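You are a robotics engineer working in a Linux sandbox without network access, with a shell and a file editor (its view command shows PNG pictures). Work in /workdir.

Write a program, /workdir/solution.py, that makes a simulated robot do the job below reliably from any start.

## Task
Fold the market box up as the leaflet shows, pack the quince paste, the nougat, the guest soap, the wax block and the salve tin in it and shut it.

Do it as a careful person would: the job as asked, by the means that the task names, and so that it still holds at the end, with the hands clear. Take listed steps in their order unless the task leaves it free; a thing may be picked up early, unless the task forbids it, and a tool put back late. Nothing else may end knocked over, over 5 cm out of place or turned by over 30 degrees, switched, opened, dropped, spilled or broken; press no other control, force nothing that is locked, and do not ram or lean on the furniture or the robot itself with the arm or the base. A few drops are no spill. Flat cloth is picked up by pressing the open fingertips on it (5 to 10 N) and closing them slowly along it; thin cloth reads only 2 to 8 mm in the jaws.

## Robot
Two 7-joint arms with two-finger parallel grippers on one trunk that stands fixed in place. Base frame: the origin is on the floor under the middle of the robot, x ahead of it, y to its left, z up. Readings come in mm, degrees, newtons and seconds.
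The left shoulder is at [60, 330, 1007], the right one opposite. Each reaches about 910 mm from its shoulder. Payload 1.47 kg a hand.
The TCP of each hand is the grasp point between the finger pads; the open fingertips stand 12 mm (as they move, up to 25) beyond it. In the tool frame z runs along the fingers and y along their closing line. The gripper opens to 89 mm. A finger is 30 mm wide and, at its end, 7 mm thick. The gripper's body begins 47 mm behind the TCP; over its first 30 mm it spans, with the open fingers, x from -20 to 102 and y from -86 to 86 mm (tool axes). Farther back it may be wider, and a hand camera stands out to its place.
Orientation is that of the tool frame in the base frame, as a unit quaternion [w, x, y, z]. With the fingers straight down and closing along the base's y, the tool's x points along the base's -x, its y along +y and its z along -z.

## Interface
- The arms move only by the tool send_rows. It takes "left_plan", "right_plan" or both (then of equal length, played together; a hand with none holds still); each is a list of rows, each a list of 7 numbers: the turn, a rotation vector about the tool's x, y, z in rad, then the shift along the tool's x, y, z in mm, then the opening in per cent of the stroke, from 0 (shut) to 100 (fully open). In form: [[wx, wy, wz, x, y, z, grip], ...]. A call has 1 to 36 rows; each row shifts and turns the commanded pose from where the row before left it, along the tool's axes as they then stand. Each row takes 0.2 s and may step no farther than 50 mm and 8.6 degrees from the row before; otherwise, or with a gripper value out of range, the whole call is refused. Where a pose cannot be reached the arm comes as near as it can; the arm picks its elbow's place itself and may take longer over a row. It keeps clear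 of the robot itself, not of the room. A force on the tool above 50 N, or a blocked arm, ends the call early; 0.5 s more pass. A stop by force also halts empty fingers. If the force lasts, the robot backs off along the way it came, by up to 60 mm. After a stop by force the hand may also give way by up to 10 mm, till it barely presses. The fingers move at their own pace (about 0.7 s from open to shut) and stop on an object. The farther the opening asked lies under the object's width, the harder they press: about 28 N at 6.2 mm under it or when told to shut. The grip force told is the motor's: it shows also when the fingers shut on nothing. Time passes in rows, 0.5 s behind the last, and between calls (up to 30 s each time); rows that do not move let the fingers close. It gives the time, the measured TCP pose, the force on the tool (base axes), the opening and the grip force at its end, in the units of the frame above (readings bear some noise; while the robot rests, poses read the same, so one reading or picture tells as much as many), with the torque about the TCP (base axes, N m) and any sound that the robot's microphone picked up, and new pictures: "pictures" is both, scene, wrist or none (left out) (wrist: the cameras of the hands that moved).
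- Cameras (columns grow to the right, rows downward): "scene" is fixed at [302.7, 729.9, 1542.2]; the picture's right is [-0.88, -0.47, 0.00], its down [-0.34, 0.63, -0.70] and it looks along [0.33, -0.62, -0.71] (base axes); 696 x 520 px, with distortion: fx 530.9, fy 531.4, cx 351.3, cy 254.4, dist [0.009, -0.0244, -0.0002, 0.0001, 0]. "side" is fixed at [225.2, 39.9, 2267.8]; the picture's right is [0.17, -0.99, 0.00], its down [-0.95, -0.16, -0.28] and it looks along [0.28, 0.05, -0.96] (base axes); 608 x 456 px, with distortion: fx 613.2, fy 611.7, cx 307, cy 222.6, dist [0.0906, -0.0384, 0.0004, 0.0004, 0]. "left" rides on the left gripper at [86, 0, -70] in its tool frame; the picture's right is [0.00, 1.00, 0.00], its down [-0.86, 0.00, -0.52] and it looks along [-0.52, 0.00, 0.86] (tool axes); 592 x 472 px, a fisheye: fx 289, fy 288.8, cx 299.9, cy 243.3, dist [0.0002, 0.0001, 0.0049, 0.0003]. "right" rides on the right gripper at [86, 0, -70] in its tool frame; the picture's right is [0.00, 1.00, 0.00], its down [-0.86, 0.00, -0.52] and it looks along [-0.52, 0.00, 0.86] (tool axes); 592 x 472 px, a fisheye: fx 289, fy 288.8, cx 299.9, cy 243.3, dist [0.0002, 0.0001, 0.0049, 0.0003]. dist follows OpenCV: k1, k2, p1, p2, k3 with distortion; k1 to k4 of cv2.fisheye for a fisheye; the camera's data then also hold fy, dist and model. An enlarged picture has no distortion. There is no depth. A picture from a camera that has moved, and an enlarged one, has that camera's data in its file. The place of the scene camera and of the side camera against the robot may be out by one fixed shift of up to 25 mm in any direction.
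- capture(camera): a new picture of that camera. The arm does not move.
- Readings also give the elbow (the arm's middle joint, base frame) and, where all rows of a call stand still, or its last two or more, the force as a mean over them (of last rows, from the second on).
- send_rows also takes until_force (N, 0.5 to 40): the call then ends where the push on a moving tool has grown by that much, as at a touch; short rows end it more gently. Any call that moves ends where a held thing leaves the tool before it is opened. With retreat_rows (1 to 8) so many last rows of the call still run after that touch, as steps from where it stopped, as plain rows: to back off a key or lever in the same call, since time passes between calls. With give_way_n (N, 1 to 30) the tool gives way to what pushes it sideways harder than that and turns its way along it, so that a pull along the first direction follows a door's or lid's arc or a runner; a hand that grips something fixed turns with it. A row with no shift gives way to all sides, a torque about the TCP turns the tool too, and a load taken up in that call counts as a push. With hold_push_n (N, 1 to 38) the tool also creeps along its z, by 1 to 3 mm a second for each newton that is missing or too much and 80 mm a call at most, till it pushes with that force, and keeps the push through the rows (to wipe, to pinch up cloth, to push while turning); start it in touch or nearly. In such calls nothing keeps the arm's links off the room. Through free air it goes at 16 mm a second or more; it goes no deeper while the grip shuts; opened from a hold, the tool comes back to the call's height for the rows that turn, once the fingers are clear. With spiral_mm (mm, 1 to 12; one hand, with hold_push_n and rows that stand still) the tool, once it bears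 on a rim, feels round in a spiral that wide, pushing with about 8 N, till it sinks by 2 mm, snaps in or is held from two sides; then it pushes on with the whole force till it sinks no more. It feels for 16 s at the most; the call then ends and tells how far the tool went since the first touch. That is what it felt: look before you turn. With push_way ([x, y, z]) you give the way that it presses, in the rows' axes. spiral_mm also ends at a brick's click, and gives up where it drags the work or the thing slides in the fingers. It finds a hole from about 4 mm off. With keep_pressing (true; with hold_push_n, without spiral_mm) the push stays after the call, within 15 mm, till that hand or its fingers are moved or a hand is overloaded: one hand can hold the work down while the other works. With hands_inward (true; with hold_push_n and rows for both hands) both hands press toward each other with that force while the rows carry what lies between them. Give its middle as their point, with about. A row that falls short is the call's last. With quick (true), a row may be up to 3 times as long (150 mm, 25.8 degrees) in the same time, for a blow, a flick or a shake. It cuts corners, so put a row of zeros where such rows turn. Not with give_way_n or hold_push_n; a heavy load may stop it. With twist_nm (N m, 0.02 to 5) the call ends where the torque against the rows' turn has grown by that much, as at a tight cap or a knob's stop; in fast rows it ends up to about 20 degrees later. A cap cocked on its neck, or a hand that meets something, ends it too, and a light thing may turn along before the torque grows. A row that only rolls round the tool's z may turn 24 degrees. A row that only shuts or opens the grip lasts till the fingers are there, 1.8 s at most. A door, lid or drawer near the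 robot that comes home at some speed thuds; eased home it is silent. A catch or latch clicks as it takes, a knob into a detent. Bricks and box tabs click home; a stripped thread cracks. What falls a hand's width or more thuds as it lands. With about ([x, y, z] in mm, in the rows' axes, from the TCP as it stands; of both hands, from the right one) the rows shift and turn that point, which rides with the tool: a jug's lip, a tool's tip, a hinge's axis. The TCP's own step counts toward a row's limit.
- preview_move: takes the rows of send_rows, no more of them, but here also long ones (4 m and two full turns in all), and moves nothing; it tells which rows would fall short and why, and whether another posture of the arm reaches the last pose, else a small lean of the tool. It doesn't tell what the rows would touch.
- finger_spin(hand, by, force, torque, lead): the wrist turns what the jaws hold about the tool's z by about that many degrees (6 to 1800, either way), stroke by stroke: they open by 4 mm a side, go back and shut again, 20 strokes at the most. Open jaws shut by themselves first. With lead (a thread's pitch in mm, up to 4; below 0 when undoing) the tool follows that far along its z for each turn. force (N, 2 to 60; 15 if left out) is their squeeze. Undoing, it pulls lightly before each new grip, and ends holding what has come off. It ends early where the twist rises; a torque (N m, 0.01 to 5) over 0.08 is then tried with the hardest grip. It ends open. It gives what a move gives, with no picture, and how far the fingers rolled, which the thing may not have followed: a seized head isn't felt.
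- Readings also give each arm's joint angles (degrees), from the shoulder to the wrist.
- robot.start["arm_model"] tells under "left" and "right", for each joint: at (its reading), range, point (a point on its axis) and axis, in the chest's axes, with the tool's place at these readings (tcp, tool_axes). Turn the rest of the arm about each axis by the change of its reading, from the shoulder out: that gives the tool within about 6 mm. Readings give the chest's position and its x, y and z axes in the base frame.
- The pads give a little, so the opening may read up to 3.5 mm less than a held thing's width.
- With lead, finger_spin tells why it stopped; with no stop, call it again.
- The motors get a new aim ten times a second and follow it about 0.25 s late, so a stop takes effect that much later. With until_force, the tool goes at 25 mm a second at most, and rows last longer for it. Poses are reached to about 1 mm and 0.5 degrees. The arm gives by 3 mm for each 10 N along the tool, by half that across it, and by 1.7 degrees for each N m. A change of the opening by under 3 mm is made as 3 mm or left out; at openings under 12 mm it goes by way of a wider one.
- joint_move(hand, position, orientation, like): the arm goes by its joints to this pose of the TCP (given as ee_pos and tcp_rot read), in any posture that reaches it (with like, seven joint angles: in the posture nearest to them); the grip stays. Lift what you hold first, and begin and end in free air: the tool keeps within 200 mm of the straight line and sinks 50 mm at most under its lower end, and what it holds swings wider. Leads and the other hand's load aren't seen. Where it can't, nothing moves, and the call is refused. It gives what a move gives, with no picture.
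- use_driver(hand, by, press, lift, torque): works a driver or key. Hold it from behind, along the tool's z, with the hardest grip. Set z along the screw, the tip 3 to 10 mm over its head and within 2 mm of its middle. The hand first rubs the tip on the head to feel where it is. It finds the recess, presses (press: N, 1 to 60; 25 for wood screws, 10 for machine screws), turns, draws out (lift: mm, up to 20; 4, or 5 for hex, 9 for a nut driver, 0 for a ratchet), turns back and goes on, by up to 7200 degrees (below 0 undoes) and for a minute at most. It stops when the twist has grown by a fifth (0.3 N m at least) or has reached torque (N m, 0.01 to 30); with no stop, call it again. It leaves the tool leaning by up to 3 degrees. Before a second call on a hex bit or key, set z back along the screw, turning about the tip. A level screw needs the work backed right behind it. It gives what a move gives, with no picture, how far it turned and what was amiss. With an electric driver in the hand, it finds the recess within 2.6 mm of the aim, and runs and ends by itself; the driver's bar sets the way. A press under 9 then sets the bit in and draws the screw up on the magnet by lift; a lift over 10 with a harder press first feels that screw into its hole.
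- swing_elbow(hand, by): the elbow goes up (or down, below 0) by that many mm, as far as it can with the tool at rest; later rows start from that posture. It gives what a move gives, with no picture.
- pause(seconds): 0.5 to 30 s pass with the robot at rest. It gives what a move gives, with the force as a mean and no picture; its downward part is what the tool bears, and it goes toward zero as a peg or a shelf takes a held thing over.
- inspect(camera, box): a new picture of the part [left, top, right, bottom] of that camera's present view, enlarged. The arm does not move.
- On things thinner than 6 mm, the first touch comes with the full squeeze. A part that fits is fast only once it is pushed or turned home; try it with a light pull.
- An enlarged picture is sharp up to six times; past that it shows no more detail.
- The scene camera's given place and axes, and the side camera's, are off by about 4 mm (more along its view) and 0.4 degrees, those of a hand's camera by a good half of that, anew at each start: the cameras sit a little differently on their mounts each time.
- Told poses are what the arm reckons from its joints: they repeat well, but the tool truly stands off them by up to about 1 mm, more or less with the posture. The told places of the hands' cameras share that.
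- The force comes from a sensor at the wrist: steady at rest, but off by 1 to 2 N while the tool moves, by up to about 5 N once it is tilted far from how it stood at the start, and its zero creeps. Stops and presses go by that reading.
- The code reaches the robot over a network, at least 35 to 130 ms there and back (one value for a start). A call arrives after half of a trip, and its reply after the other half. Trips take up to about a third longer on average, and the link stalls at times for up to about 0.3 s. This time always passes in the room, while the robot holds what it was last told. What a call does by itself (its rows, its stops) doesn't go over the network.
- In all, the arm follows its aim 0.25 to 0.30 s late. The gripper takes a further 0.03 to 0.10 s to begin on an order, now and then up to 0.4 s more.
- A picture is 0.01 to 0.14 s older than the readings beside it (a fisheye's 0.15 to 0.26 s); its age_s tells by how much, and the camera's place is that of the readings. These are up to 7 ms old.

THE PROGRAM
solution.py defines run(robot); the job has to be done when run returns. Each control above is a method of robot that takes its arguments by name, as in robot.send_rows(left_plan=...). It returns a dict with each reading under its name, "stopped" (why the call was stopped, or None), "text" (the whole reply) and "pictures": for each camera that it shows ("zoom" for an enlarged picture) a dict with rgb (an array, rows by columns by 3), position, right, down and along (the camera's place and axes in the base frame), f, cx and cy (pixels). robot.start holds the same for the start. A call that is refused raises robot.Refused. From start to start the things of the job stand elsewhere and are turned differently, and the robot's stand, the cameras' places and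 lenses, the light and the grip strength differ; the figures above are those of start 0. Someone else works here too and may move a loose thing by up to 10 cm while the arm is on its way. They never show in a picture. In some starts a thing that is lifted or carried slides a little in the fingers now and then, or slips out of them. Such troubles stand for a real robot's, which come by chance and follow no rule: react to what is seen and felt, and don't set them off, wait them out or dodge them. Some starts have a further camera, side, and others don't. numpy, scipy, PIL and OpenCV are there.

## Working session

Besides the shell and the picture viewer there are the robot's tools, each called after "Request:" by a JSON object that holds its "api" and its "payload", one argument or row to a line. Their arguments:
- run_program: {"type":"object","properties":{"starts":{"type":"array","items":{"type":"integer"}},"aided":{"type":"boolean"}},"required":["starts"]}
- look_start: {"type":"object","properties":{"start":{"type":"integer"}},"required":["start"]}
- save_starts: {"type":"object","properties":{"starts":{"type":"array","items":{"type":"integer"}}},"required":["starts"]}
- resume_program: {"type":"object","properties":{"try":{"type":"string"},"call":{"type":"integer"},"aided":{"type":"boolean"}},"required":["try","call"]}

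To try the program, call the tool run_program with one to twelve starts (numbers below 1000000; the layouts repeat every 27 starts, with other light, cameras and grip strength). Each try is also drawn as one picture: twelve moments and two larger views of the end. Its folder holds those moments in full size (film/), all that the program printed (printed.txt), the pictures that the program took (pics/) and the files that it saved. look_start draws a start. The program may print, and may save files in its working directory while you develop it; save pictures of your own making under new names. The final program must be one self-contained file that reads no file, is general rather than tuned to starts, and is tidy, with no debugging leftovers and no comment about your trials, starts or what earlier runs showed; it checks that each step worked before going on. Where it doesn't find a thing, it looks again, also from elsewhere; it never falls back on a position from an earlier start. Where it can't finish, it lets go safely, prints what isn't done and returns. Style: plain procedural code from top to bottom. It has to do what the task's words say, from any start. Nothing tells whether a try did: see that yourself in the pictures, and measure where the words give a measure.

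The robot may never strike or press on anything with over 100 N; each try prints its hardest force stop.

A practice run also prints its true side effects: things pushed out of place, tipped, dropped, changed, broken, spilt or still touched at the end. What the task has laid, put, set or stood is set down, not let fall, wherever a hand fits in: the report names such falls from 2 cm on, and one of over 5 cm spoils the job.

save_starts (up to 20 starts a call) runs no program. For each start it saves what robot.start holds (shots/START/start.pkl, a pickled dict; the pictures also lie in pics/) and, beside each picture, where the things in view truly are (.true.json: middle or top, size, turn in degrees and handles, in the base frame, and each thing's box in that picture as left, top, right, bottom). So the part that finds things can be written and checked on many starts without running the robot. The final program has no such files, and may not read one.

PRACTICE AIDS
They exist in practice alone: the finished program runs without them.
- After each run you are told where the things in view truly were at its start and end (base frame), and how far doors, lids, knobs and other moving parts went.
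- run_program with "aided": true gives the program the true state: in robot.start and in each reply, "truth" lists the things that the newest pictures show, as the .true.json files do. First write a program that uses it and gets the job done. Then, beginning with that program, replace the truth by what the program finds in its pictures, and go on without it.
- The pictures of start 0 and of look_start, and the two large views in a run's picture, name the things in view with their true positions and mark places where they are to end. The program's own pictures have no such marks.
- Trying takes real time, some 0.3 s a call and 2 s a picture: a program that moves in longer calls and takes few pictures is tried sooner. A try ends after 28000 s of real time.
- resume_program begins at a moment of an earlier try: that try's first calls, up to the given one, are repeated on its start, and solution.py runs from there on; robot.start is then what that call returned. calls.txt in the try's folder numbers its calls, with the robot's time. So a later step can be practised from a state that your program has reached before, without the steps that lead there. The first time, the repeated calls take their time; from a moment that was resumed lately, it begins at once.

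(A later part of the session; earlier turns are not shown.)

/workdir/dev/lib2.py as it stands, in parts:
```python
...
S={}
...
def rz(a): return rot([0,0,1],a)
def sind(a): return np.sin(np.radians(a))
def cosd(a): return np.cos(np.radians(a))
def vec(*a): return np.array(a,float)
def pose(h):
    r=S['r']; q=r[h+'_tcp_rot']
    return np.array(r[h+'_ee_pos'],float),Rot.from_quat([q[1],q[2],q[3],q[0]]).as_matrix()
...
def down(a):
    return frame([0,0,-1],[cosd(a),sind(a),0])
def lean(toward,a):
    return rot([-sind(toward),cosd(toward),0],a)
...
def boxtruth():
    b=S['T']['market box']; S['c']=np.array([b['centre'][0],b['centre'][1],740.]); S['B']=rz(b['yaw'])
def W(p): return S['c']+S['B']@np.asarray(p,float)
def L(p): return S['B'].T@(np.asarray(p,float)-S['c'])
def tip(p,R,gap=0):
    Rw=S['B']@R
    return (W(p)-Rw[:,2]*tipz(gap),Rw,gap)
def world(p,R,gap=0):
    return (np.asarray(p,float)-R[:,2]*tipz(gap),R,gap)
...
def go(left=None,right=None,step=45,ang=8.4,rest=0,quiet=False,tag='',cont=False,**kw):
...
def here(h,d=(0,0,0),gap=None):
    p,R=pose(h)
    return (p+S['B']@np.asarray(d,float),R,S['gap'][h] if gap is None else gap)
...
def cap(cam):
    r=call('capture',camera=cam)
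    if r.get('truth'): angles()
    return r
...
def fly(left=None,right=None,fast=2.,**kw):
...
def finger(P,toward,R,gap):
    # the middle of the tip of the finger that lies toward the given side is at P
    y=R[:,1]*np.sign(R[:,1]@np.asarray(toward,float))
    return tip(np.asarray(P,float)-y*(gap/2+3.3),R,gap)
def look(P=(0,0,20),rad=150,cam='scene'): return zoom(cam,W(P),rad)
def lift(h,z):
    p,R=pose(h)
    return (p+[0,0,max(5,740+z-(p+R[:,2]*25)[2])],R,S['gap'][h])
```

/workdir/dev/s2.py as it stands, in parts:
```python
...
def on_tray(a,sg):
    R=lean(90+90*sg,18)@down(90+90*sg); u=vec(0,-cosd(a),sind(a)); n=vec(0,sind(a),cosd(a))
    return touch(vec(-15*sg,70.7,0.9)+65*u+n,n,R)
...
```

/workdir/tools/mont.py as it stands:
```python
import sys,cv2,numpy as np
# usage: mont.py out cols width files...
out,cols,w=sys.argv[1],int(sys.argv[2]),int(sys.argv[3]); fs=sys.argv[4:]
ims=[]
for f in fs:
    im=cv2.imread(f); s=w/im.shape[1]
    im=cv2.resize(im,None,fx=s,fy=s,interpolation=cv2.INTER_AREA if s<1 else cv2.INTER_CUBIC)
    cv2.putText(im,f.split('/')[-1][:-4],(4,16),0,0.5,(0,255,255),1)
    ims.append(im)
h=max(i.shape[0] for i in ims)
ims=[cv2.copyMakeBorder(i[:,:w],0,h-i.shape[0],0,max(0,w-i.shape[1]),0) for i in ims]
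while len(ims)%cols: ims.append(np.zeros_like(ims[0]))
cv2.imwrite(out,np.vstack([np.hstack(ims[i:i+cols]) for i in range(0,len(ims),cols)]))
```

View /workdir/view/a.png

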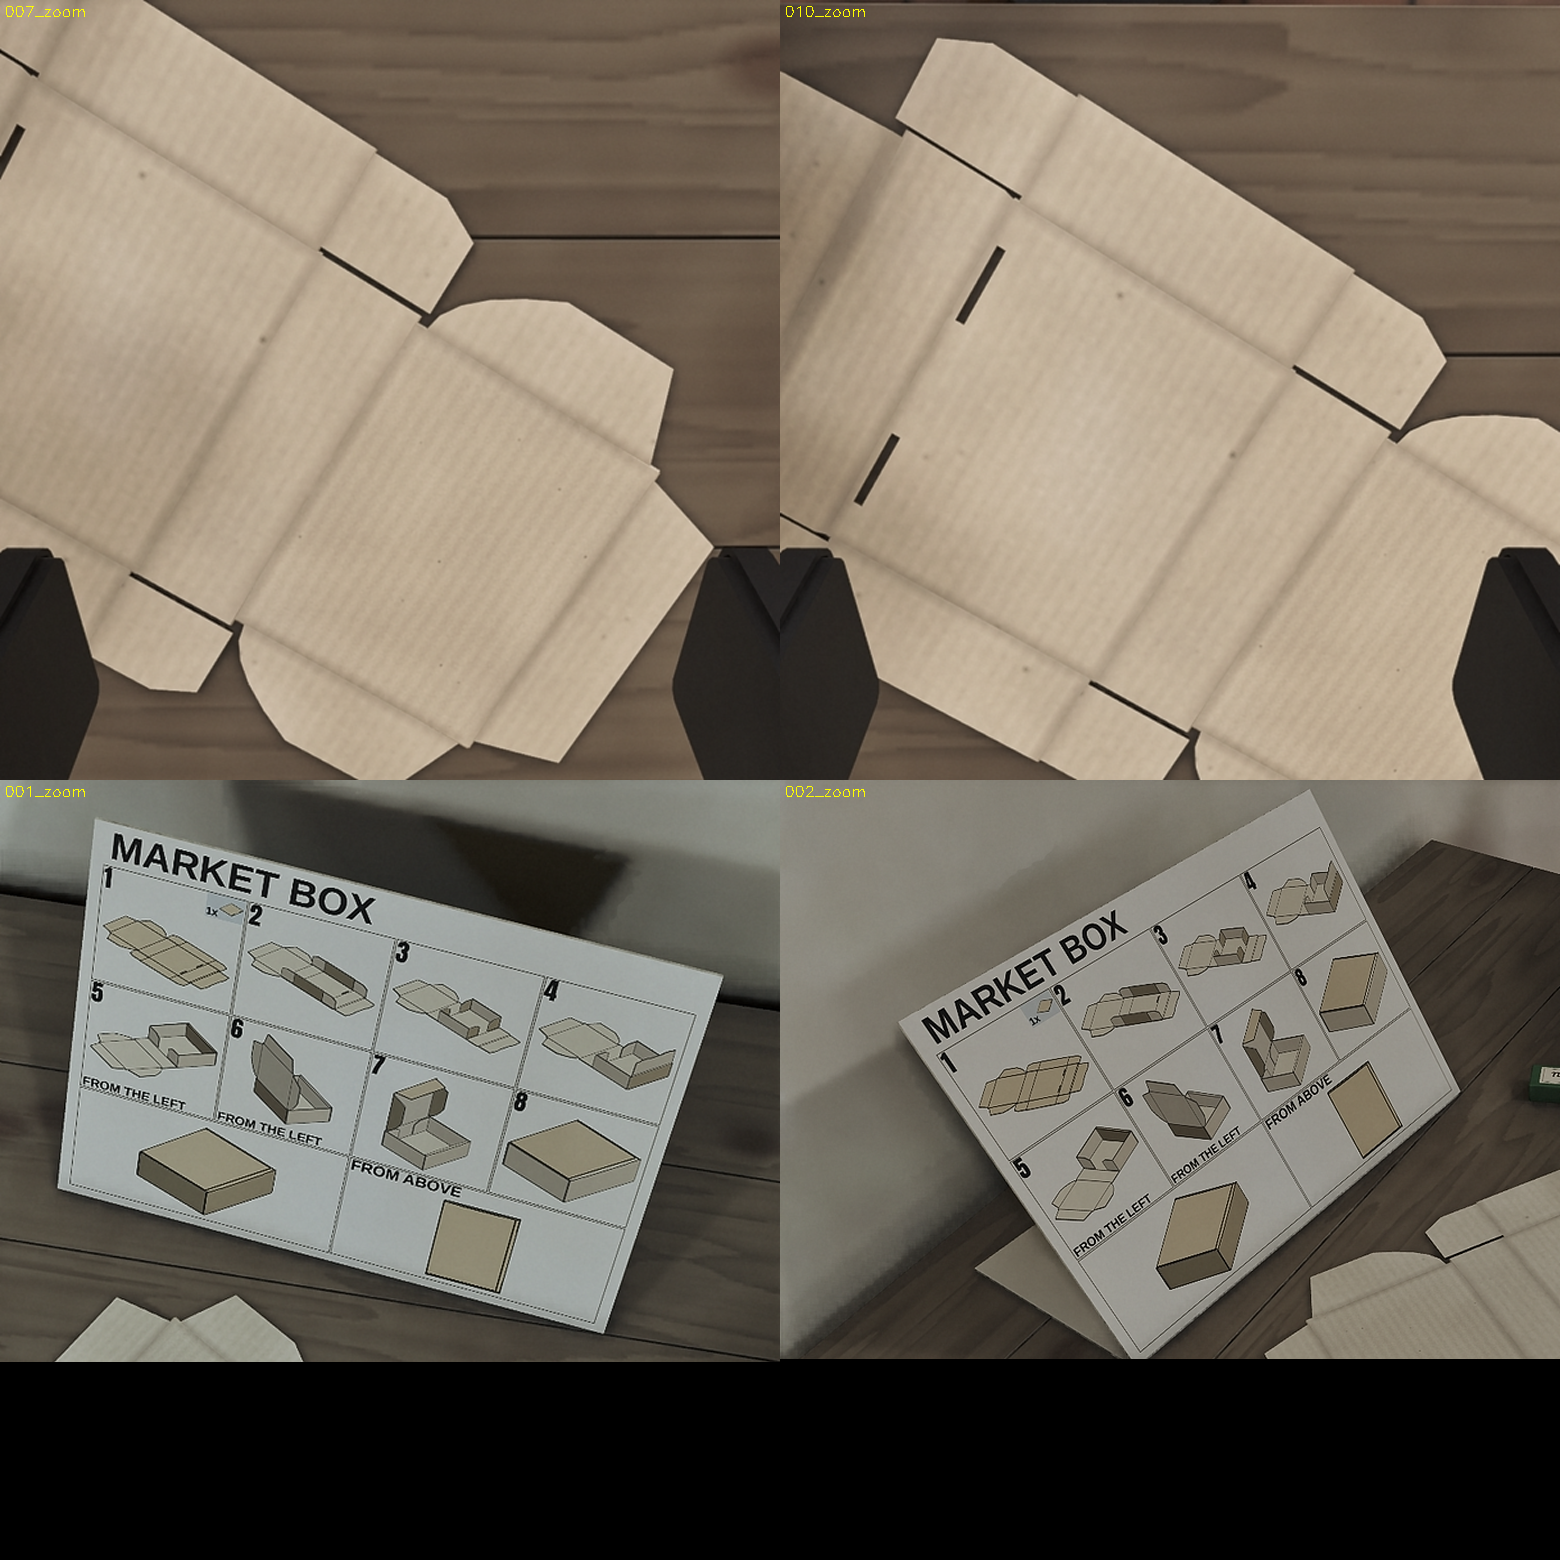

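```bash
cd /workdir; grep -n "back\|box \[" runs/031_start0/printed.txt | tail -12
cat > dev/s3.py <<'EOF'
def tray_down():
    go(left=[lift('left',120),tip([-200,100,120],down(90))])
    go(right=[lift('right',110),tip([15,30,110],lean(0,18)@down(0))]+[on_tray(a,-1) for a in (40,30,20,10,2)],tag='tray')
    go(right=here('right',(0,0,80)))
    look((0,100,30),220); boxtruth()
def carry(x,y,yaw):
    R=down(90); c0=S['c'].copy(); a0=np.degrees(np.arctan2(S['B'][1,0],S['B'][0,0]))
    fly(right=tip([0,-67.8,75],R,36),left=(vec(430,380,1000),down(0),0))
    go(right=tip([0,-67.8,24],R,36))
    go(right=tip([0,-67.8,24],R,0),rest=3,tag='pinch')
    way=[]
    for s in np.linspace(0,1,9)[1:]:
        S['c']=c0+(vec(x,y,740)-c0)*s; S['B']=rz(a0+(yaw-a0)*s)
        way.append(tip([0,-67.8,24.5],R,0))
    go(right=way,tag='carry'); print(S['r']['right_joint angles'])
    go(right=tip([0,-67.8,24.5],R,30),rest=1)
    go(right=tip([0,-67.8,90],R,30))
    look((0,100,30),220)
def behind(y,z,l,gap=0):
    return finger(vec(0,y,z),(0,-1,1),lean(90,l)@down(0),gap)
def over(th,s,clear=0):
    up=vec(70.7,51.3)+s*vec(-cosd(th),sind(th))+2.5*vec(sind(th),cosd(th))
    d=vec(74.5+clear,25)-up
    return behind(*up,np.degrees(np.arctan2(-d[1],d[0])),np.linalg.norm(d)-6.6)
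def flank(y,z,l):
    R=lean(-90,l)@down(-90)
    return tip(vec(0,y,z)+R[:,0]*15.5,R,40)
def both():
    look((0,0,50),200,'side'); look((0,0,50),200)
def shut():
    fly(right=[flank(-95,90,35)],left=[behind(290,150,60)])
    print(S['r']['right_joint angles'],S['r']['left_joint angles'])
    go(right=[flank(-85,40,35),flank(-72,40,35)],left=[behind(270,75,60),behind(210,62,60)],tag='under')
    both()
    go(left=[behind(70.7+160*cosd(a)+3,160*sind(a),np.interp(a,[30,88],[60,52])) for a in range(30,89,8)],tag='raise')
    both()
    go(left=[behind(76,120,52),behind(72,80,52)],tag='slide')
    both()
    def arc(th,s,l,gap): return behind(*(vec(70.7,51.3)+s*vec(-cosd(th),sind(th))+3*vec(sind(th),cosd(th))),l,gap)
    go(left=[arc(75,28,50,0),arc(65,28,48,0),arc(55,30,46,10)],tag='55')
    both()
    go(left=[arc(47,37,46,30),over(40,45,4),over(34,50,2),over(28,55)],tag='28')
    both()
    go(right=[flank(-100,45,35),flank(-105,80,8)],tag='ready')
    both()
    go(right=[flank(-88,80,8),flank(-82,70,8),flank(-70,62,6),flank(-58,58,4)],step=10,tag='flap')
    both()
    go(left=[over(22,57),over(17,60),over(13,60)],right=[flank(-58,57,4),flank(-58,56,4),flank(-60,56,4)],step=5,tag='13')
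    both()
    go(right=[flank(-75,58,10),flank(-110,80,20)])
    go(left=[over(8,60),over(4,60),over(0,60)],step=5,tag='0')
    both()
    go(left=[here('left',(0,15,25)),here('left',(0,60,80))])
    both()
EOF
cat > dev/m.py <<'EOF'
def main():
    tray_down(); carry(520,-20,0); boxtruth(); shut()
EOF
sed -i "s/^FROM=.*/FROM='032_'/" dev/lib2.py; cat dev/lib2.py dev/s1.py dev/s2.py dev/s3.py dev/m.py > solution.py
```

```text
11:    box [426.0, 38.0, 743.0] -91.0 tilt 1 ls=90 lbe=88 lfe=90 bw=7 fw=90 l=4 wt=84 iw=95 rlw=2
12:#66 104s back R [114.6,72.9,114.6] F[6.3,0.6,0.5] g0.0 err[3.7,1.8,1.1] 
13:    box [426.0, 40.0, 747.0] -91.0 tilt 4 ls=92 lbe=90 lfe=90 bw=87 fw=90 wt=84 iw=95 rlw=7
15:    box [425.0, 39.0, 744.0] -91.0 tilt 2 ls=92 lbe=88 lfe=90 bw=30 fw=90 wt=84 iw=95 rlw=1
19:    box [425.0, 39.0, 741.0] -91.0 tilt 0 ls=92 lbe=88 bw=29 rs=89 rbe=90 rlw=1
22:    box [433.0, 39.0, 773.0] -91.0 tilt 27 ls=92 lbe=88 bw=27 rs=89 rbe=89 rlw=1
24:    box [433.0, 39.0, 773.0] -91.0 tilt 27 ls=92 lbe=88 bw=27 rs=89 rbe=89 rlw=1
26:    box [433.0, 39.0, 773.0] -91.0 tilt 27 ls=92 lbe=88 bw=27 rs=89 rbe=89 rlw=1
29:    box [432.0, 39.0, 773.0] -91.0 tilt 27 ls=92 lbe=88 bw=27 rs=89 rbe=89
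32:    box [432.0, 39.0, 773.0] -91.0 tilt 27 ls=92 lbe=88 bw=27 rs=89 rbe=89
35:    box [433.0, 39.0, 773.0] -91.0 tilt 27 ls=92 lbe=88 bw=27 rs=89 rbe=89
37:    box [433.0, 39.0, 773.0] -91.0 tilt 27 ls=91 lbe=88 bw=27 rs=89 rbe=89
```

Request:
{"api": "resume_program", "payload": {
  "try": "032_start0",
  "call": 111,
  "aided": true
}}

```text
start 0: the program ran to its end; ended at 184 s after 13 calls; force stops 0; side effects: market box on the floor; picture: runs/033_start0/film.png
truly, at the start (base frame, mm): market box middle [598.0, 13.0, 741.0], turned -31.0 degrees; quince paste middle [572.0, -224.0, 750.0], turned 167.0 degrees; market box inside top [599.0, 14.0, 742.0], turned -31.0 degrees; nougat middle [752.0, -178.0, 750.0], turned -158.0 degrees; guest soap middle [674.0, -334.0, 750.0], turned 112.0 degrees; wax block middle [673.0, 368.0, 750.0], turned 31.0 degrees; salve tin middle [662.0, 502.0, 750.0], turned 63.0 degrees; market box left side middle [503.0, 71.0, 741.0], turned to -0.0 degrees (shut 90.0, open 0.0); market box left back ear middle [553.0, 152.0, 741.0], turned to 0.0 degrees (shut 90.0, open 0.0); market box left front ear middle [452.0, -12.0, 741.0], turned to -0.0 degrees (shut 90.0, open 0.0); market box left lid wing middle [611.0, 229.0, 741.0], turned to 0.0 degrees (shut 90.0, open 0.0); market box back wall middle [648.0, 95.0, 741.0], turned to -0.0 degrees (shut 90.0, open 0.0); market box front wall middle [548.0, -69.0, 741.0], turned to -0.0 degrees (shut 90.0, open 0.0); market box lid middle [696.0, 173.0, 741.0], turned to 0.0 degrees (shut 90.0, open 0.0); market box wall top middle [533.0, -93.0, 741.0], turned to -0.0 degrees (shut 90.0, open 0.0); market box inner wall middle [519.0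, -117.0, 741.0], turned to -0.0 degrees (shut 90.0, open 0.0)
truly, at the end (base frame, mm): market box middle [500.0, 95.0, 1.0], turned -48.0 degrees; quince paste middle [572.0, -224.0, 750.0], turned 167.0 degrees; nougat middle [752.0, -178.0, 750.0], turned -158.0 degrees; guest soap middle [674.0, -334.0, 750.0], turned 112.0 degrees; wax block middle [673.0, 368.0, 750.0], turned 31.0 degrees; salve tin middle [662.0, 502.0, 750.0], turned 63.0 degrees; box leaflet middle [959.0, 72.0, 873.0], turned -96.0 degrees
truly, parts that move: market box left side turns from 90 (shut) to 0 (open) degrees: -0 at the start, -0 to 91.5 on the way, 89.8 at the end; market box left back ear turns from 90 (shut) to 0 (open) degrees: 0 at the start, 0 to 88.4 on the way, 87.4 at the end; market box left front ear turns from 90 (shut) to 0 (open) degrees: -0 at the start, -0 to 89.6 on the way, 89.6 at the end; market box left lid wing turns from 90 (shut) to 0 (open) degrees: 0 at the start, 0 to 172 on the way, 92.1 at the end; market box back wall turns from 90 (shut) to 0 (open) degrees: -0 at the start, -0 to 32 on the way, 22.2 at the end; market box front wall turns from 90 (shut) to 0 (open) degrees: -0 at the start, -0 to 89.5 on the way, 89.5 at the end; market box lid turns from 90 (shut) to 0 (open) degrees: 0 at the start, -4.9 to 3.3 on the way, -4.9 at the end; market box wall top turns from 90 (shut) to 0 (open) degrees: -0 at the start, -0 to 84.7 on the way, 84.7 at the end
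resumed at 102 0.0
#103 166s  L [-201.2,100.0,119.4] F[-0.1,0.2,0.0] g0.0 
#104 169s tray R [5.0,11.4,5.8] F[0.2,4.5,16.1] g0.0 err[2.1,3.6,-2.1] 
#105 170s  R [5.0,6.6,73.5] F[0.5,0.0,-0.3] g0.0 err[-0.1,-4.4,-12.2] 
    box [428.0, 50.0, 741.0] -94.0 tilt 0 ls=90 lbe=88 lfe=90 bw=28 fw=90 wt=84 iw=95 rs=89 rbe=89
#107 173s  L [-328.9,-21.7,236.5] F[-0.2,0.3,-0.3] g0.0 R [-0.7,-67.7,76.3] F[0.3,0.1,-0.6] g36.1 
#108 174s  R [0.4,-67.7,23.8] F[0.2,0.1,-0.3] g36.1 
#109 175s pinch R [-0.4,-68.8,23.6] F[0.1,-0.1,-0.5] g0.0 
#110 179s carry R [-0.3,-67.7,24.4] F[0.2,-0.3,-0.5] g0.0 
    >> heard: thud
[89.8, 60.3, -75.1, 111.5, 65.8, 67.5, -102.6]
#111 180s  R [0.1,-68.5,24.0] F[0.1,-0.2,-0.3] g29.9 
#112 181s  R [-0.9,-68.3,90.3] F[0.2,-0.2,-0.4] g29.9 
    box [500.0, 95.0, 1.0] -48.0 tilt 0 
#114 184s  L [-90.1,237.3,177.0] F[0.9,0.7,0.8] g0.0 err[-90.2,-60.3,36.7] R [89.6,-107.6,85.7] F[0.4,-0.2,0.0] g40.0 err[89.6,8.2,8.3] 
    >> left hand out of reach, approached as far as the arm can: row 4 (row 4: the arm is stretched; short by 4.0 mm and 1.0 degrees)
HALT
    box [500.0, 95.0, 1.0] -48.0 tilt 0 
wall 61 sim 184
```

View /workdir/runs/033_start0/film.png

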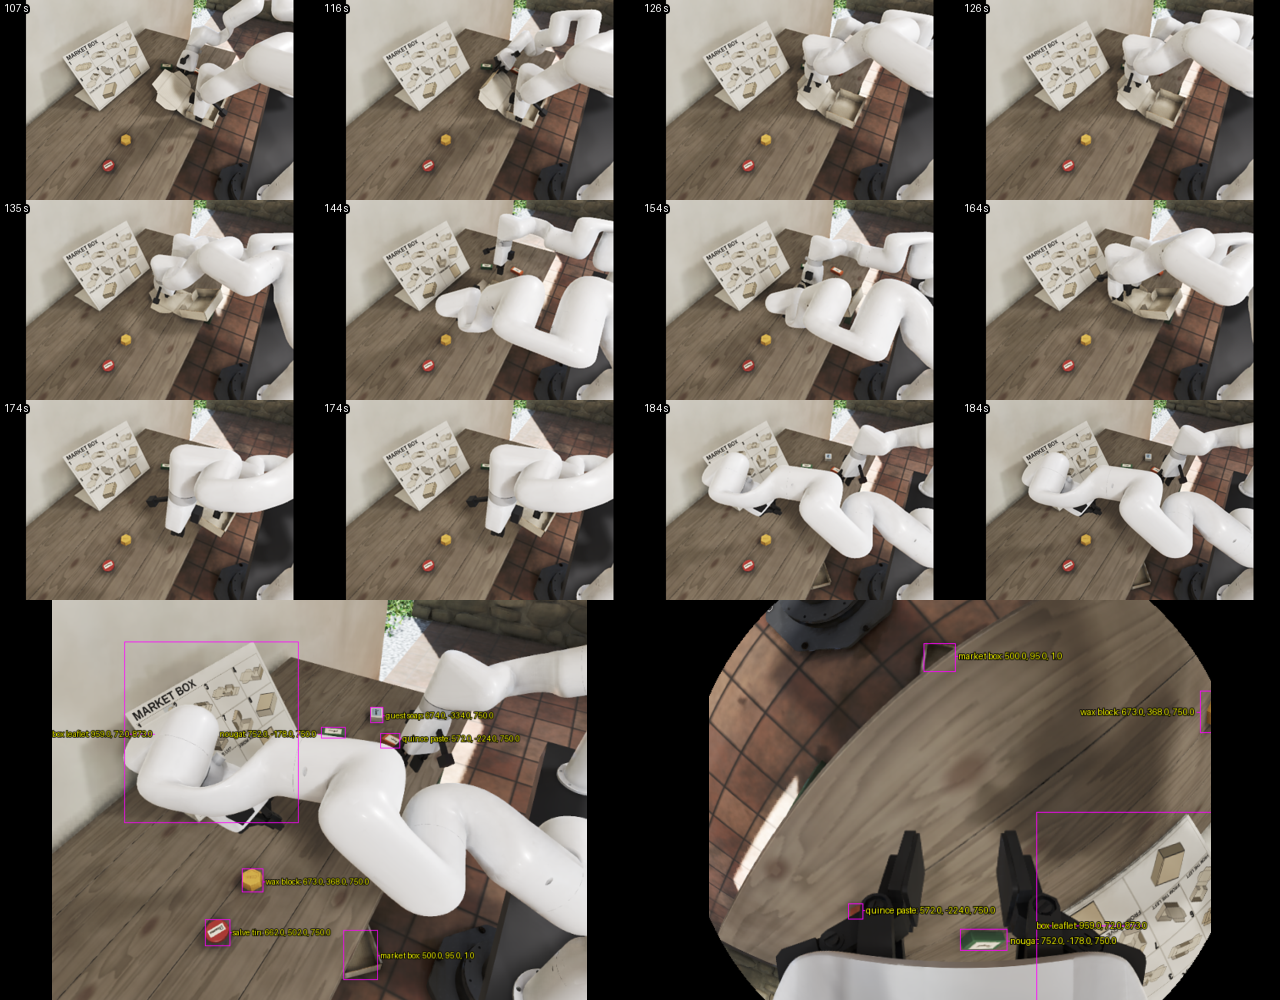

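```bash
cd /workdir; sed -i "s/    R=down(90); c0=S\['c'\].copy()/    R=down(0); c0=S['c'].copy()/" dev/s3.py; sed -i "s/^FROM=.*/FROM='033_'/" dev/lib2.py; cat dev/lib2.py dev/s1.py dev/s2.py dev/s3.py dev/m.py > solution.py; sed -i 's/tray_down(); carry/boxtruth(); carry/' solution.py; tail -14 runs/033_start0/calls.txt
```

```text
111 164.5 s inspect
112 166.1 s send_rows
113 169.3 s send_rows
114 170.3 s send_rows
115 170.4 s inspect
116 172.9 s send_rows
117 173.9 s send_rows
118 175.3 s send_rows
119 179.1 s send_rows
120 180.1 s send_rows
121 181.1 s send_rows
122 181.2 s inspect
123 183.5 s send_rows
124 183.6 s inspect
```

Request:
{"api": "resume_program", "payload": {
  "try": "033_start0",
  "call": 115,
  "aided": true
}}

```text
start 0: the program ran to its end; ended at 202 s after 39 calls; force stops 0; side effects: none; picture: runs/034_start0/film.png
truly, at the start (base frame, mm): market box middle [598.0, 13.0, 741.0], turned -31.0 degrees; quince paste middle [572.0, -224.0, 750.0], turned 167.0 degrees; market box inside top [599.0, 14.0, 742.0], turned -31.0 degrees; nougat middle [752.0, -178.0, 750.0], turned -158.0 degrees; guest soap middle [674.0, -334.0, 750.0], turned 112.0 degrees; wax block middle [673.0, 368.0, 750.0], turned 31.0 degrees; salve tin middle [662.0, 502.0, 750.0], turned 63.0 degrees; market box left side middle [503.0, 71.0, 741.0], turned to -0.0 degrees (shut 90.0, open 0.0); market box left back ear middle [553.0, 152.0, 741.0], turned to 0.0 degrees (shut 90.0, open 0.0); market box left front ear middle [452.0, -12.0, 741.0], turned to -0.0 degrees (shut 90.0, open 0.0); market box left lid wing middle [611.0, 229.0, 741.0], turned to 0.0 degrees (shut 90.0, open 0.0); market box back wall middle [648.0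, 95.0, 741.0], turned to -0.0 degrees (shut 90.0, open 0.0); market box front wall middle [548.0, -69.0, 741.0], turned to -0.0 degrees (shut 90.0, open 0.0); market box lid middle [696.0, 173.0, 741.0], turned to 0.0 degrees (shut 90.0, open 0.0); market box wall top middle [533.0, -93.0, 741.0], turned to -0.0 degrees (shut 90.0, open 0.0); market box inner wall middle [519.0, -117.0, 741.0], turned to -0.0 degrees (shut 90.0, open 0.0)
truly, at the end (base frame, mm): market box middle [521.0, -127.0, 741.0], turned 2.0 degrees; quince paste middle [572.0, -224.0, 750.0], turned 167.0 degrees; market box inside top [521.0, -126.0, 742.0], turned 2.0 degrees; nougat middle [752.0, -178.0, 750.0], turned -158.0 degrees; guest soap middle [674.0, -334.0, 750.0], turned 112.0 degrees; wax block middle [673.0, 368.0, 750.0], turned 31.0 degrees; salve tin middle [662.0, 502.0, 750.0], turned 63.0 degrees; market box wall top middle [523.0, -195.0, 792.0], turned to 85.2 degrees (shut 90.0, open 0.0); market box inner wall middle [523.0, -192.0, 767.0], turned to 93.9 degrees (shut 90.0, open 0.0); market box front wall middle [524.0, -198.0, 767.0], turned to 89.5 degrees (shut 90.0, open 0.0); market box lid flap middle [516.0, 12.0, 921.0], turned to 49.4 degrees (shut 90.0, open 0.0); market box lid middle [517.0, 0.0, 840.0], turned to 24.3 degrees (shut 90.0, open 0.0); market box left side middle [435.0, -130.0, 767.0], turned to 89.7 degrees (shut 90.0, open 0.0); market box right side middle [608.0, -124.0, 767.0], turned to 89.0 degrees (shut 90.0, open 0.0); market box left back ear middle [460.0, -61.0, 766.0], turned to 88.3 degrees (shut 90.0, open 0.0); market box right back ear middle [578.0, -57.0, 767.0], turned to 89.6 degrees (shut 90.0, open 0.0)
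truly, parts that move: market box left side turns from 90 (shut) to 0 (open) degrees: -0 at the start, -0 to 89.8 on the way, 89.7 at the end; market box left back ear turns from 90 (shut) to 0 (open) degrees: 0 at the start, 0 to 90.1 on the way, 88.3 at the end; market box left front ear turns from 90 (shut) to 0 (open) degrees: -0 at the start, -0 to 90.1 on the way, 89.6 at the end; market box left lid wing turns from 90 (shut) to 0 (open) degrees: 0 at the start, 0 to 92.2 on the way, 91.9 at the end; market box back wall turns from 90 (shut) to 0 (open) degrees: -0 at the start, -0 to 90.5 on the way, 56.9 at the end; market box front wall turns from 90 (shut) to 0 (open) degrees: -0 at the start, -0 to 90.5 on the way, 89.5 at the end; market box lid turns from 90 (shut) to 0 (open) degrees: 0 at the start, -0.8 to 54.3 on the way, 24.3 at the end; market box wall top turns from 90 (shut) to 0 (open) degrees: -0 at the start, -0 to 85.2 on the way, 85.2 at the end
box [520.0, -20.0, 741.0] 0.0 tilt 0 ls=90 lfe=90 llw=92 fw=90 wt=85 iw=94 rfe=90 rlw=92 lf=52
#118 187s raise L [-0.6,86.4,157.3] F[-0.5,-1.0,-0.6] g0.0 
    box [519.0, -19.0, 743.0] 0.0 tilt 1 lfe=90 llw=92 fw=90 l=6 wt=85 iw=94 rfe=90 rs=89 rlw=92 lf=45
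    box [519.0, -19.0, 743.0] 0.0 tilt 1 lfe=90 llw=92 fw=90 l=6 wt=85 iw=94 rfe=90 rs=89 rlw=92 lf=45
#121 188s slide L [0.9,74.5,77.9] F[0.0,-0.3,0.4] g0.0 
    box [519.0, -20.0, 741.0] 0.0 tilt 0 lbe=90 lfe=90 bw=88 fw=90 l=5 wt=85 iw=94 rbe=90 rlw=92
    box [519.0, -20.0, 741.0] 0.0 tilt 0 lbe=90 lfe=90 bw=88 fw=90 l=5 wt=85 iw=94 rbe=90 rlw=92
#124 190s 55 L [0.7,62.6,72.9] F[-0.6,2.3,1.2] g9.9 
    box [519.0, -22.0, 741.0] 0.0 tilt 0 lbe=90 lfe=90 bw=90 fw=90 l=22 wt=85 iw=94 rbe=90 rlw=92
    box [519.0, -22.0, 741.0] 0.0 tilt 0 lbe=90 lfe=90 bw=90 fw=90 l=22 wt=85 iw=94 rbe=90 rlw=92
#127 192s 28 L [-0.9,48.5,51.3] F[-0.5,1.6,0.8] g68.3 
    box [519.0, -22.0, 741.0] 0.0 tilt 0 lbe=90 lfe=90 bw=90 fw=90 l=54 wt=85 iw=94 rbe=90 lf=44
    box [519.0, -22.0, 741.0] 0.0 tilt 0 lbe=90 lfe=90 bw=90 fw=90 l=54 wt=85 iw=94 rbe=90 lf=44
#130 194s ready R [-0.1,-119.0,78.1] F[-0.1,-0.1,-0.3] g40.0 
    box [519.0, -46.0, 741.0] 0.0 tilt 0 lbe=90 lfe=90 bw=90 fw=90 l=42 wt=85 iw=94 rbe=90 lf=44
    box [519.0, -46.0, 741.0] 0.0 tilt 0 lbe=90 lfe=90 bw=90 fw=90 l=42 wt=85 iw=94 rbe=90 lf=44
#133 196s flap R [1.0,-75.2,56.8] F[1.1,-3.6,0.1] g40.0 err[1.0,-1.9,-0.2] 
    box [520.0, -48.0, 741.0] 0.0 tilt 0 lbe=90 lfe=90 bw=90 fw=90 l=28 wt=85 iw=94 rbe=90 lf=92
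    box [520.0, -48.0, 741.0] 0.0 tilt 0 lbe=90 lfe=90 bw=90 fw=90 l=28 wt=85 iw=94 rbe=90 lf=92
#136 198s 13 L [0.6,43.2,44.8] F[-0.4,3.0,4.4] g69.7 R [-0.8,-74.1,55.1] F[0.7,-3.2,1.2] g40.0 
    box [520.0, -49.0, 741.0] 0.0 tilt 0 lbe=90 lfe=90 bw=88 fw=90 l=30 wt=85 iw=94 rbe=90 lf=91
    box [520.0, -49.0, 741.0] 0.0 tilt 0 lbe=90 lfe=90 bw=88 fw=90 l=30 wt=85 iw=94 rbe=90 lf=91
#139 200s  R [-0.2,-124.4,74.8] F[-0.4,-0.1,0.1] g40.0 
#140 201s 0 L [0.1,43.6,39.5] F[-0.3,-0.2,-0.1] g63.9 
    box [521.0, -127.0, 741.0] 2.0 tilt 0 ls=90 lbe=88 lfe=90 bw=57 fw=90 l=28 wt=85 iw=94 rbe=90
    box [521.0, -127.0, 741.0] 2.0 tilt 0 ls=90 lbe=88 lfe=90 bw=57 fw=90 l=28 wt=85 iw=94 rbe=90
#143 202s  L [-0.1,103.2,119.8] F[-0.4,-0.7,-0.3] g63.9 
    box [521.0, -127.0, 741.0] 2.0 tilt 0 ls=90 lbe=88 lfe=90 fw=90 l=24 wt=85 iw=94 rs=89 lf=49
    box [521.0, -127.0, 741.0] 2.0 tilt 0 ls=90 lbe=88 lfe=90 fw=90 l=24 wt=85 iw=94 rs=89 lf=49
wall 139 sim 202
```

```bash
cd /workdir; head -20 runs/034_start0/printed.txt; f=$(ls runs/034_start0/pics/*zoom.png); echo $f; python3 tools/mont.py view/a.png 4 400 $(ls runs/034_start0/pics/*zoom.png | sed -n '3p;5p;7p;9p;11p;13p;15p;17p;10p;11p;12p;13p;14p;16p;18p;20p' | uniq)
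```

```text
resumed at 106 -0.1
#107 172s  L [-329.1,-21.7,235.8] F[0.1,0.4,0.1] g0.0 R [-0.9,-67.8,75.7] F[0.4,-0.3,-0.2] g36.1 
#108 173s  R [0.7,-68.2,24.3] F[-0.4,-0.0,0.2] g36.1 
#109 174s pinch R [-0.4,-68.2,23.5] F[-0.5,0.2,1.5] g8.1 
#110 178s carry R [0.1,-67.5,23.9] F[-0.4,-0.5,-0.2] g8.1 
[88.7, 56.4, -72.0, 111.8, 62.0, 63.7, -10.9]
#111 179s  R [-0.3,-68.5,23.9] F[-0.1,-0.2,-0.5] g29.9 
#112 180s  R [-0.1,-67.3,90.6] F[-0.2,-0.1,-0.5] g29.9 
    box [520.0, -20.0, 741.0] 0.0 tilt 0 ls=90 lbe=87 lfe=90 bw=28 fw=90 wt=85 iw=94 rs=89 rbe=89
#114 183s  L [0.8,292.1,147.9] F[-0.5,-1.3,-0.9] g0.0 R [-0.6,-108.2,81.2] F[0.1,0.0,-0.4] g40.0 
[77.0, 43.7, -77.6, 123.5, 82.7, 79.4, 48.3] [3.2, 20.5, -25.7, 117.1, 61.4, 86.9, -52.2]
#115 184s under L [-1.2,212.1,59.1] F[-0.3,-0.6,-0.5] g0.0 R [0.3,-84.9,31.3] F[0.2,-0.7,-0.5] g40.0 
    box [520.0, -20.0, 741.0] 0.0 tilt 0 ls=90 lfe=90 llw=92 fw=90 wt=85 iw=94 rlw=92 lf=52
    box [520.0, -20.0, 741.0] 0.0 tilt 0 ls=90 lfe=90 llw=92 fw=90 wt=85 iw=94 rfe=90 rlw=92 lf=52
#118 187s raise L [-0.6,86.4,157.3] F[-0.5,-1.0,-0.6] g0.0 
    box [519.0, -19.0, 743.0] 0.0 tilt 1 lfe=90 llw=92 fw=90 l=6 wt=85 iw=94 rfe=90 rs=89 rlw=92 lf=45
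    box [519.0, -19.0, 743.0] 0.0 tilt 1 lfe=90 llw=92 fw=90 l=6 wt=85 iw=94 rfe=90 rs=89 rlw=92 lf=45
#121 188s slide L [0.9,74.5,77.9] F[0.0,-0.3,0.4] g0.0 
    box [519.0, -20.0, 741.0] 0.0 tilt 0 lbe=90 lfe=90 bw=88 fw=90 l=5 wt=85 iw=94 rbe=90 rlw=92
    box [519.0, -20.0, 741.0] 0.0 tilt 0 lbe=90 lfe=90 bw=88 fw=90 l=5 wt=85 iw=94 rbe=90 rlw=92
runs/034_start0/pics/149_zoom.png runs/034_start0/pics/157_zoom.png runs/034_start0/pics/161_zoom.png runs/034_start0/pics/162_zoom.png runs/034_start0/pics/164_zoom.png runs/034_start0/pics/165_zoom.png runs/034_start0/pics/167_zoom.png runs/034_start0/pics/168_zoom.png runs/034_start0/pics/170_zoom.png runs/034_start0/pics/171_zoom.png runs/034_start0/pics/173_zoom.png runs/034_start0/pics/174_zoom.png runs/034_start0/pics/176_zoom.png runs/034_start0/pics/177_zoom.png runs/034_start0/pics/180_zoom.png runs/034_start0/pics/181_zoom.png runs/034_start0/pics/183_zoom.png runs/034_start0/pics/184_zoom.png runs/034_start0/pics/187_zoom.png runs/034_start0/pics/188_zoom.png runs/034_start0/pics/190_zoom.png runs/034_start0/pics/191_zoom.png
```

View /workdir/view/a.png

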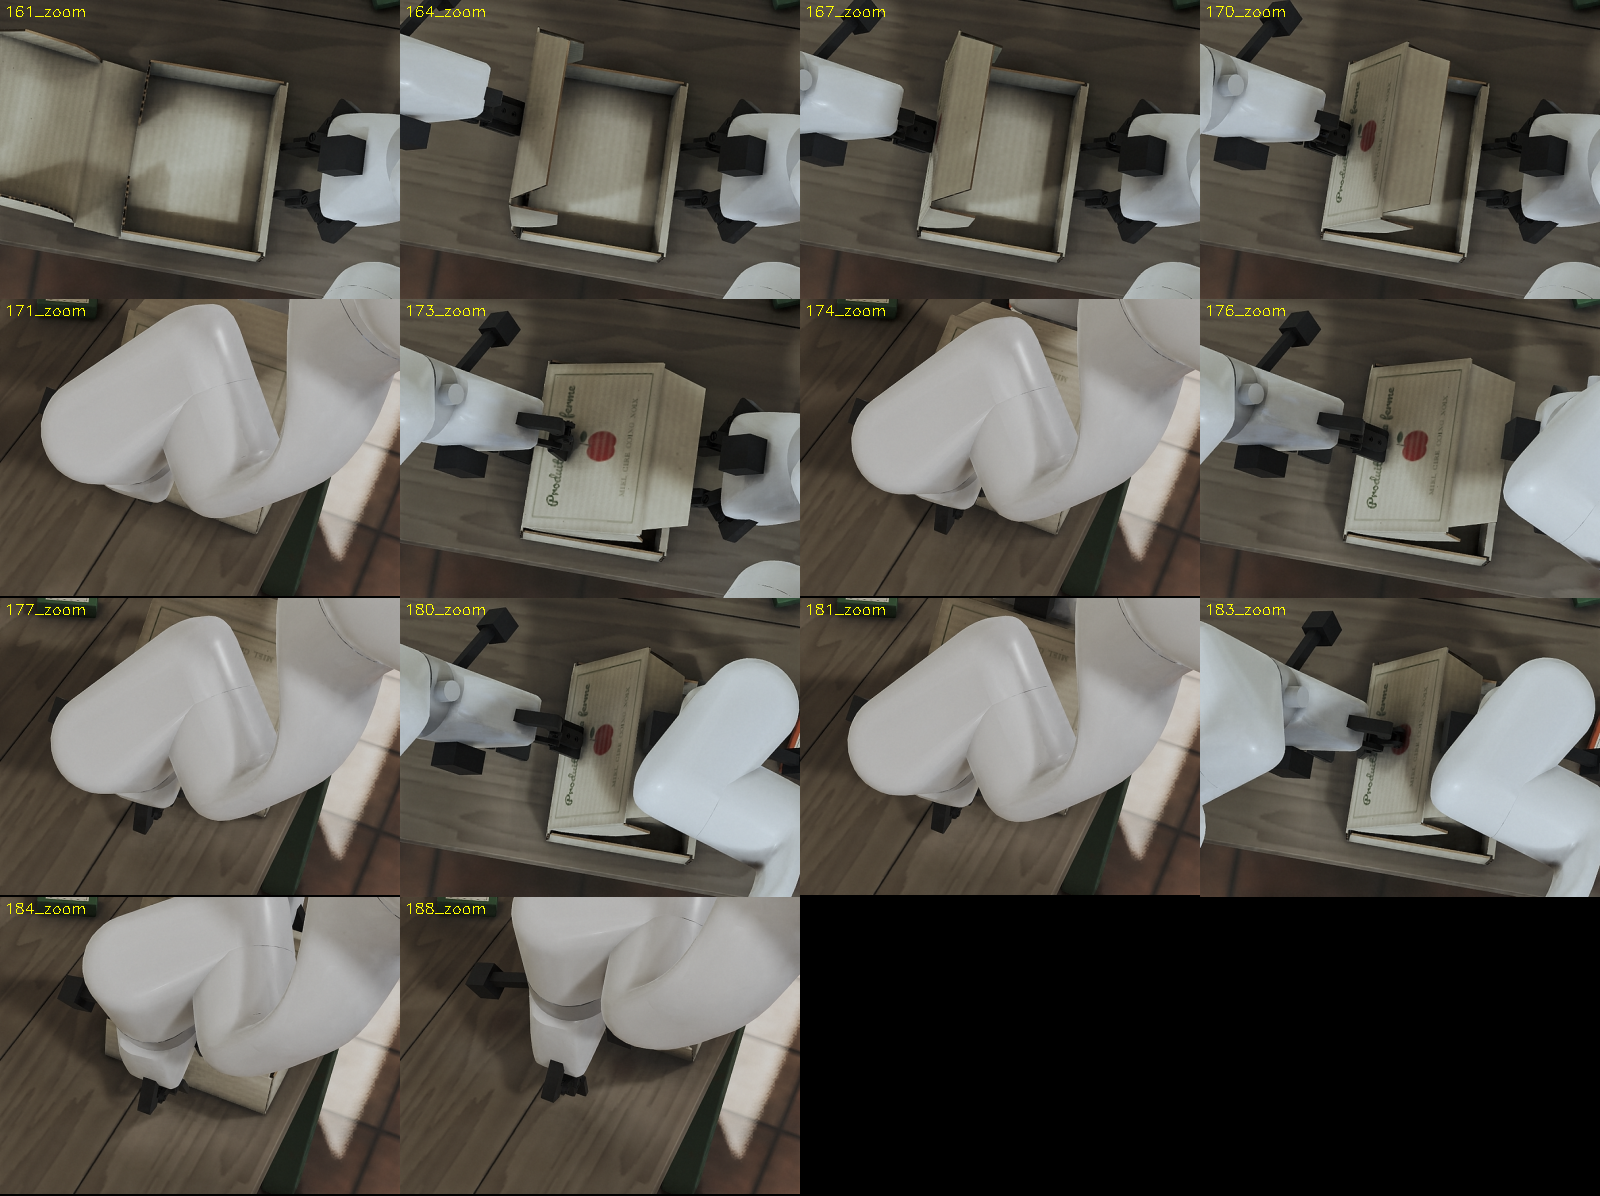

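```bash
cd /workdir; cat >> dev/s3.py <<'EOF'
GOODS={'quince paste':('right',36,90,180,(-39,-27)),'nougat':('right',34,90,180,(39,-28)),
       'wax block':('left',43,30,60,(-52,25)),'salve tin':('left',46,0,10,(52,26)),'guest soap':('right',56,0,180,(0,30))}
def outward(h,p): return np.degrees(np.arctan2(p[1]-(330 if h=='left' else -330),p[0]-60))
def pack(name):
    h,w,off,sym,slot=GOODS[name]; t=S['T'][name]; p=vec(*t['centre'][:2],740)
    o=outward(h,p); a=t['yaw']+off+90; a=o+(a-o+sym/2)%sym-sym/2
    R=down(a); g=min(88,w+26)
    fly(**{h:[lift(h,110),world(p+[0,0,110],R,g)]}); cap(h)
    go(**{h:world(p+[0,0,7],R,g)})
    go(**{h:world(p+[0,0,7],R,w)},quiet=True)
    go(**{h:here(h,gap=0)},rest=2,tag='grip')
    z=pose(h)[0][2]-740
    by=np.degrees(np.arctan2(S['B'][1,0],S['B'][0,0])); o=outward(h,W([*slot,0]))
    Rp=down(o+(by-o+90)%180-90)
    def at(dz,g=0): return (W([*slot,z+1.8+dz]),Rp,g)
    fly(**{h:[here(h,(0,0,70)),at(68)]},fast=1,rest=2,tag='over'); cap(h)
    go(**{h:at(26)})
    go(**{h:at(-3)},step=5,until_force=3,tag='down')
    go(**{h:here(h,gap=w+5)},rest=1)
    go(**{h:here(h,(0,0,110))}); cap(h)
    t=S['T'][name]; print('   ',name,np.round(L(t['centre']),1),t['yaw'],t['tilt'])
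def park(h): fly(**{h:[lift(h,150),(vec(430,330 if h=='left' else -330,1000),down(0),0)]})
EOF
cat > dev/m.py <<'EOF'
def main():
    boxtruth(); carry(490,40,-90)
    pack('quince paste'); pack('nougat'); park('right'); pack('wax block'); pack('salve tin'); park('left'); pack('guest soap'); park('right')
    look((0,0,20),130,'side'); boxtruth(); carry(520,-20,0)
EOF
cat dev/lib2.py dev/s1.py dev/s2.py dev/s3.py dev/m.py > solution.py
```

```text
(no output)
```

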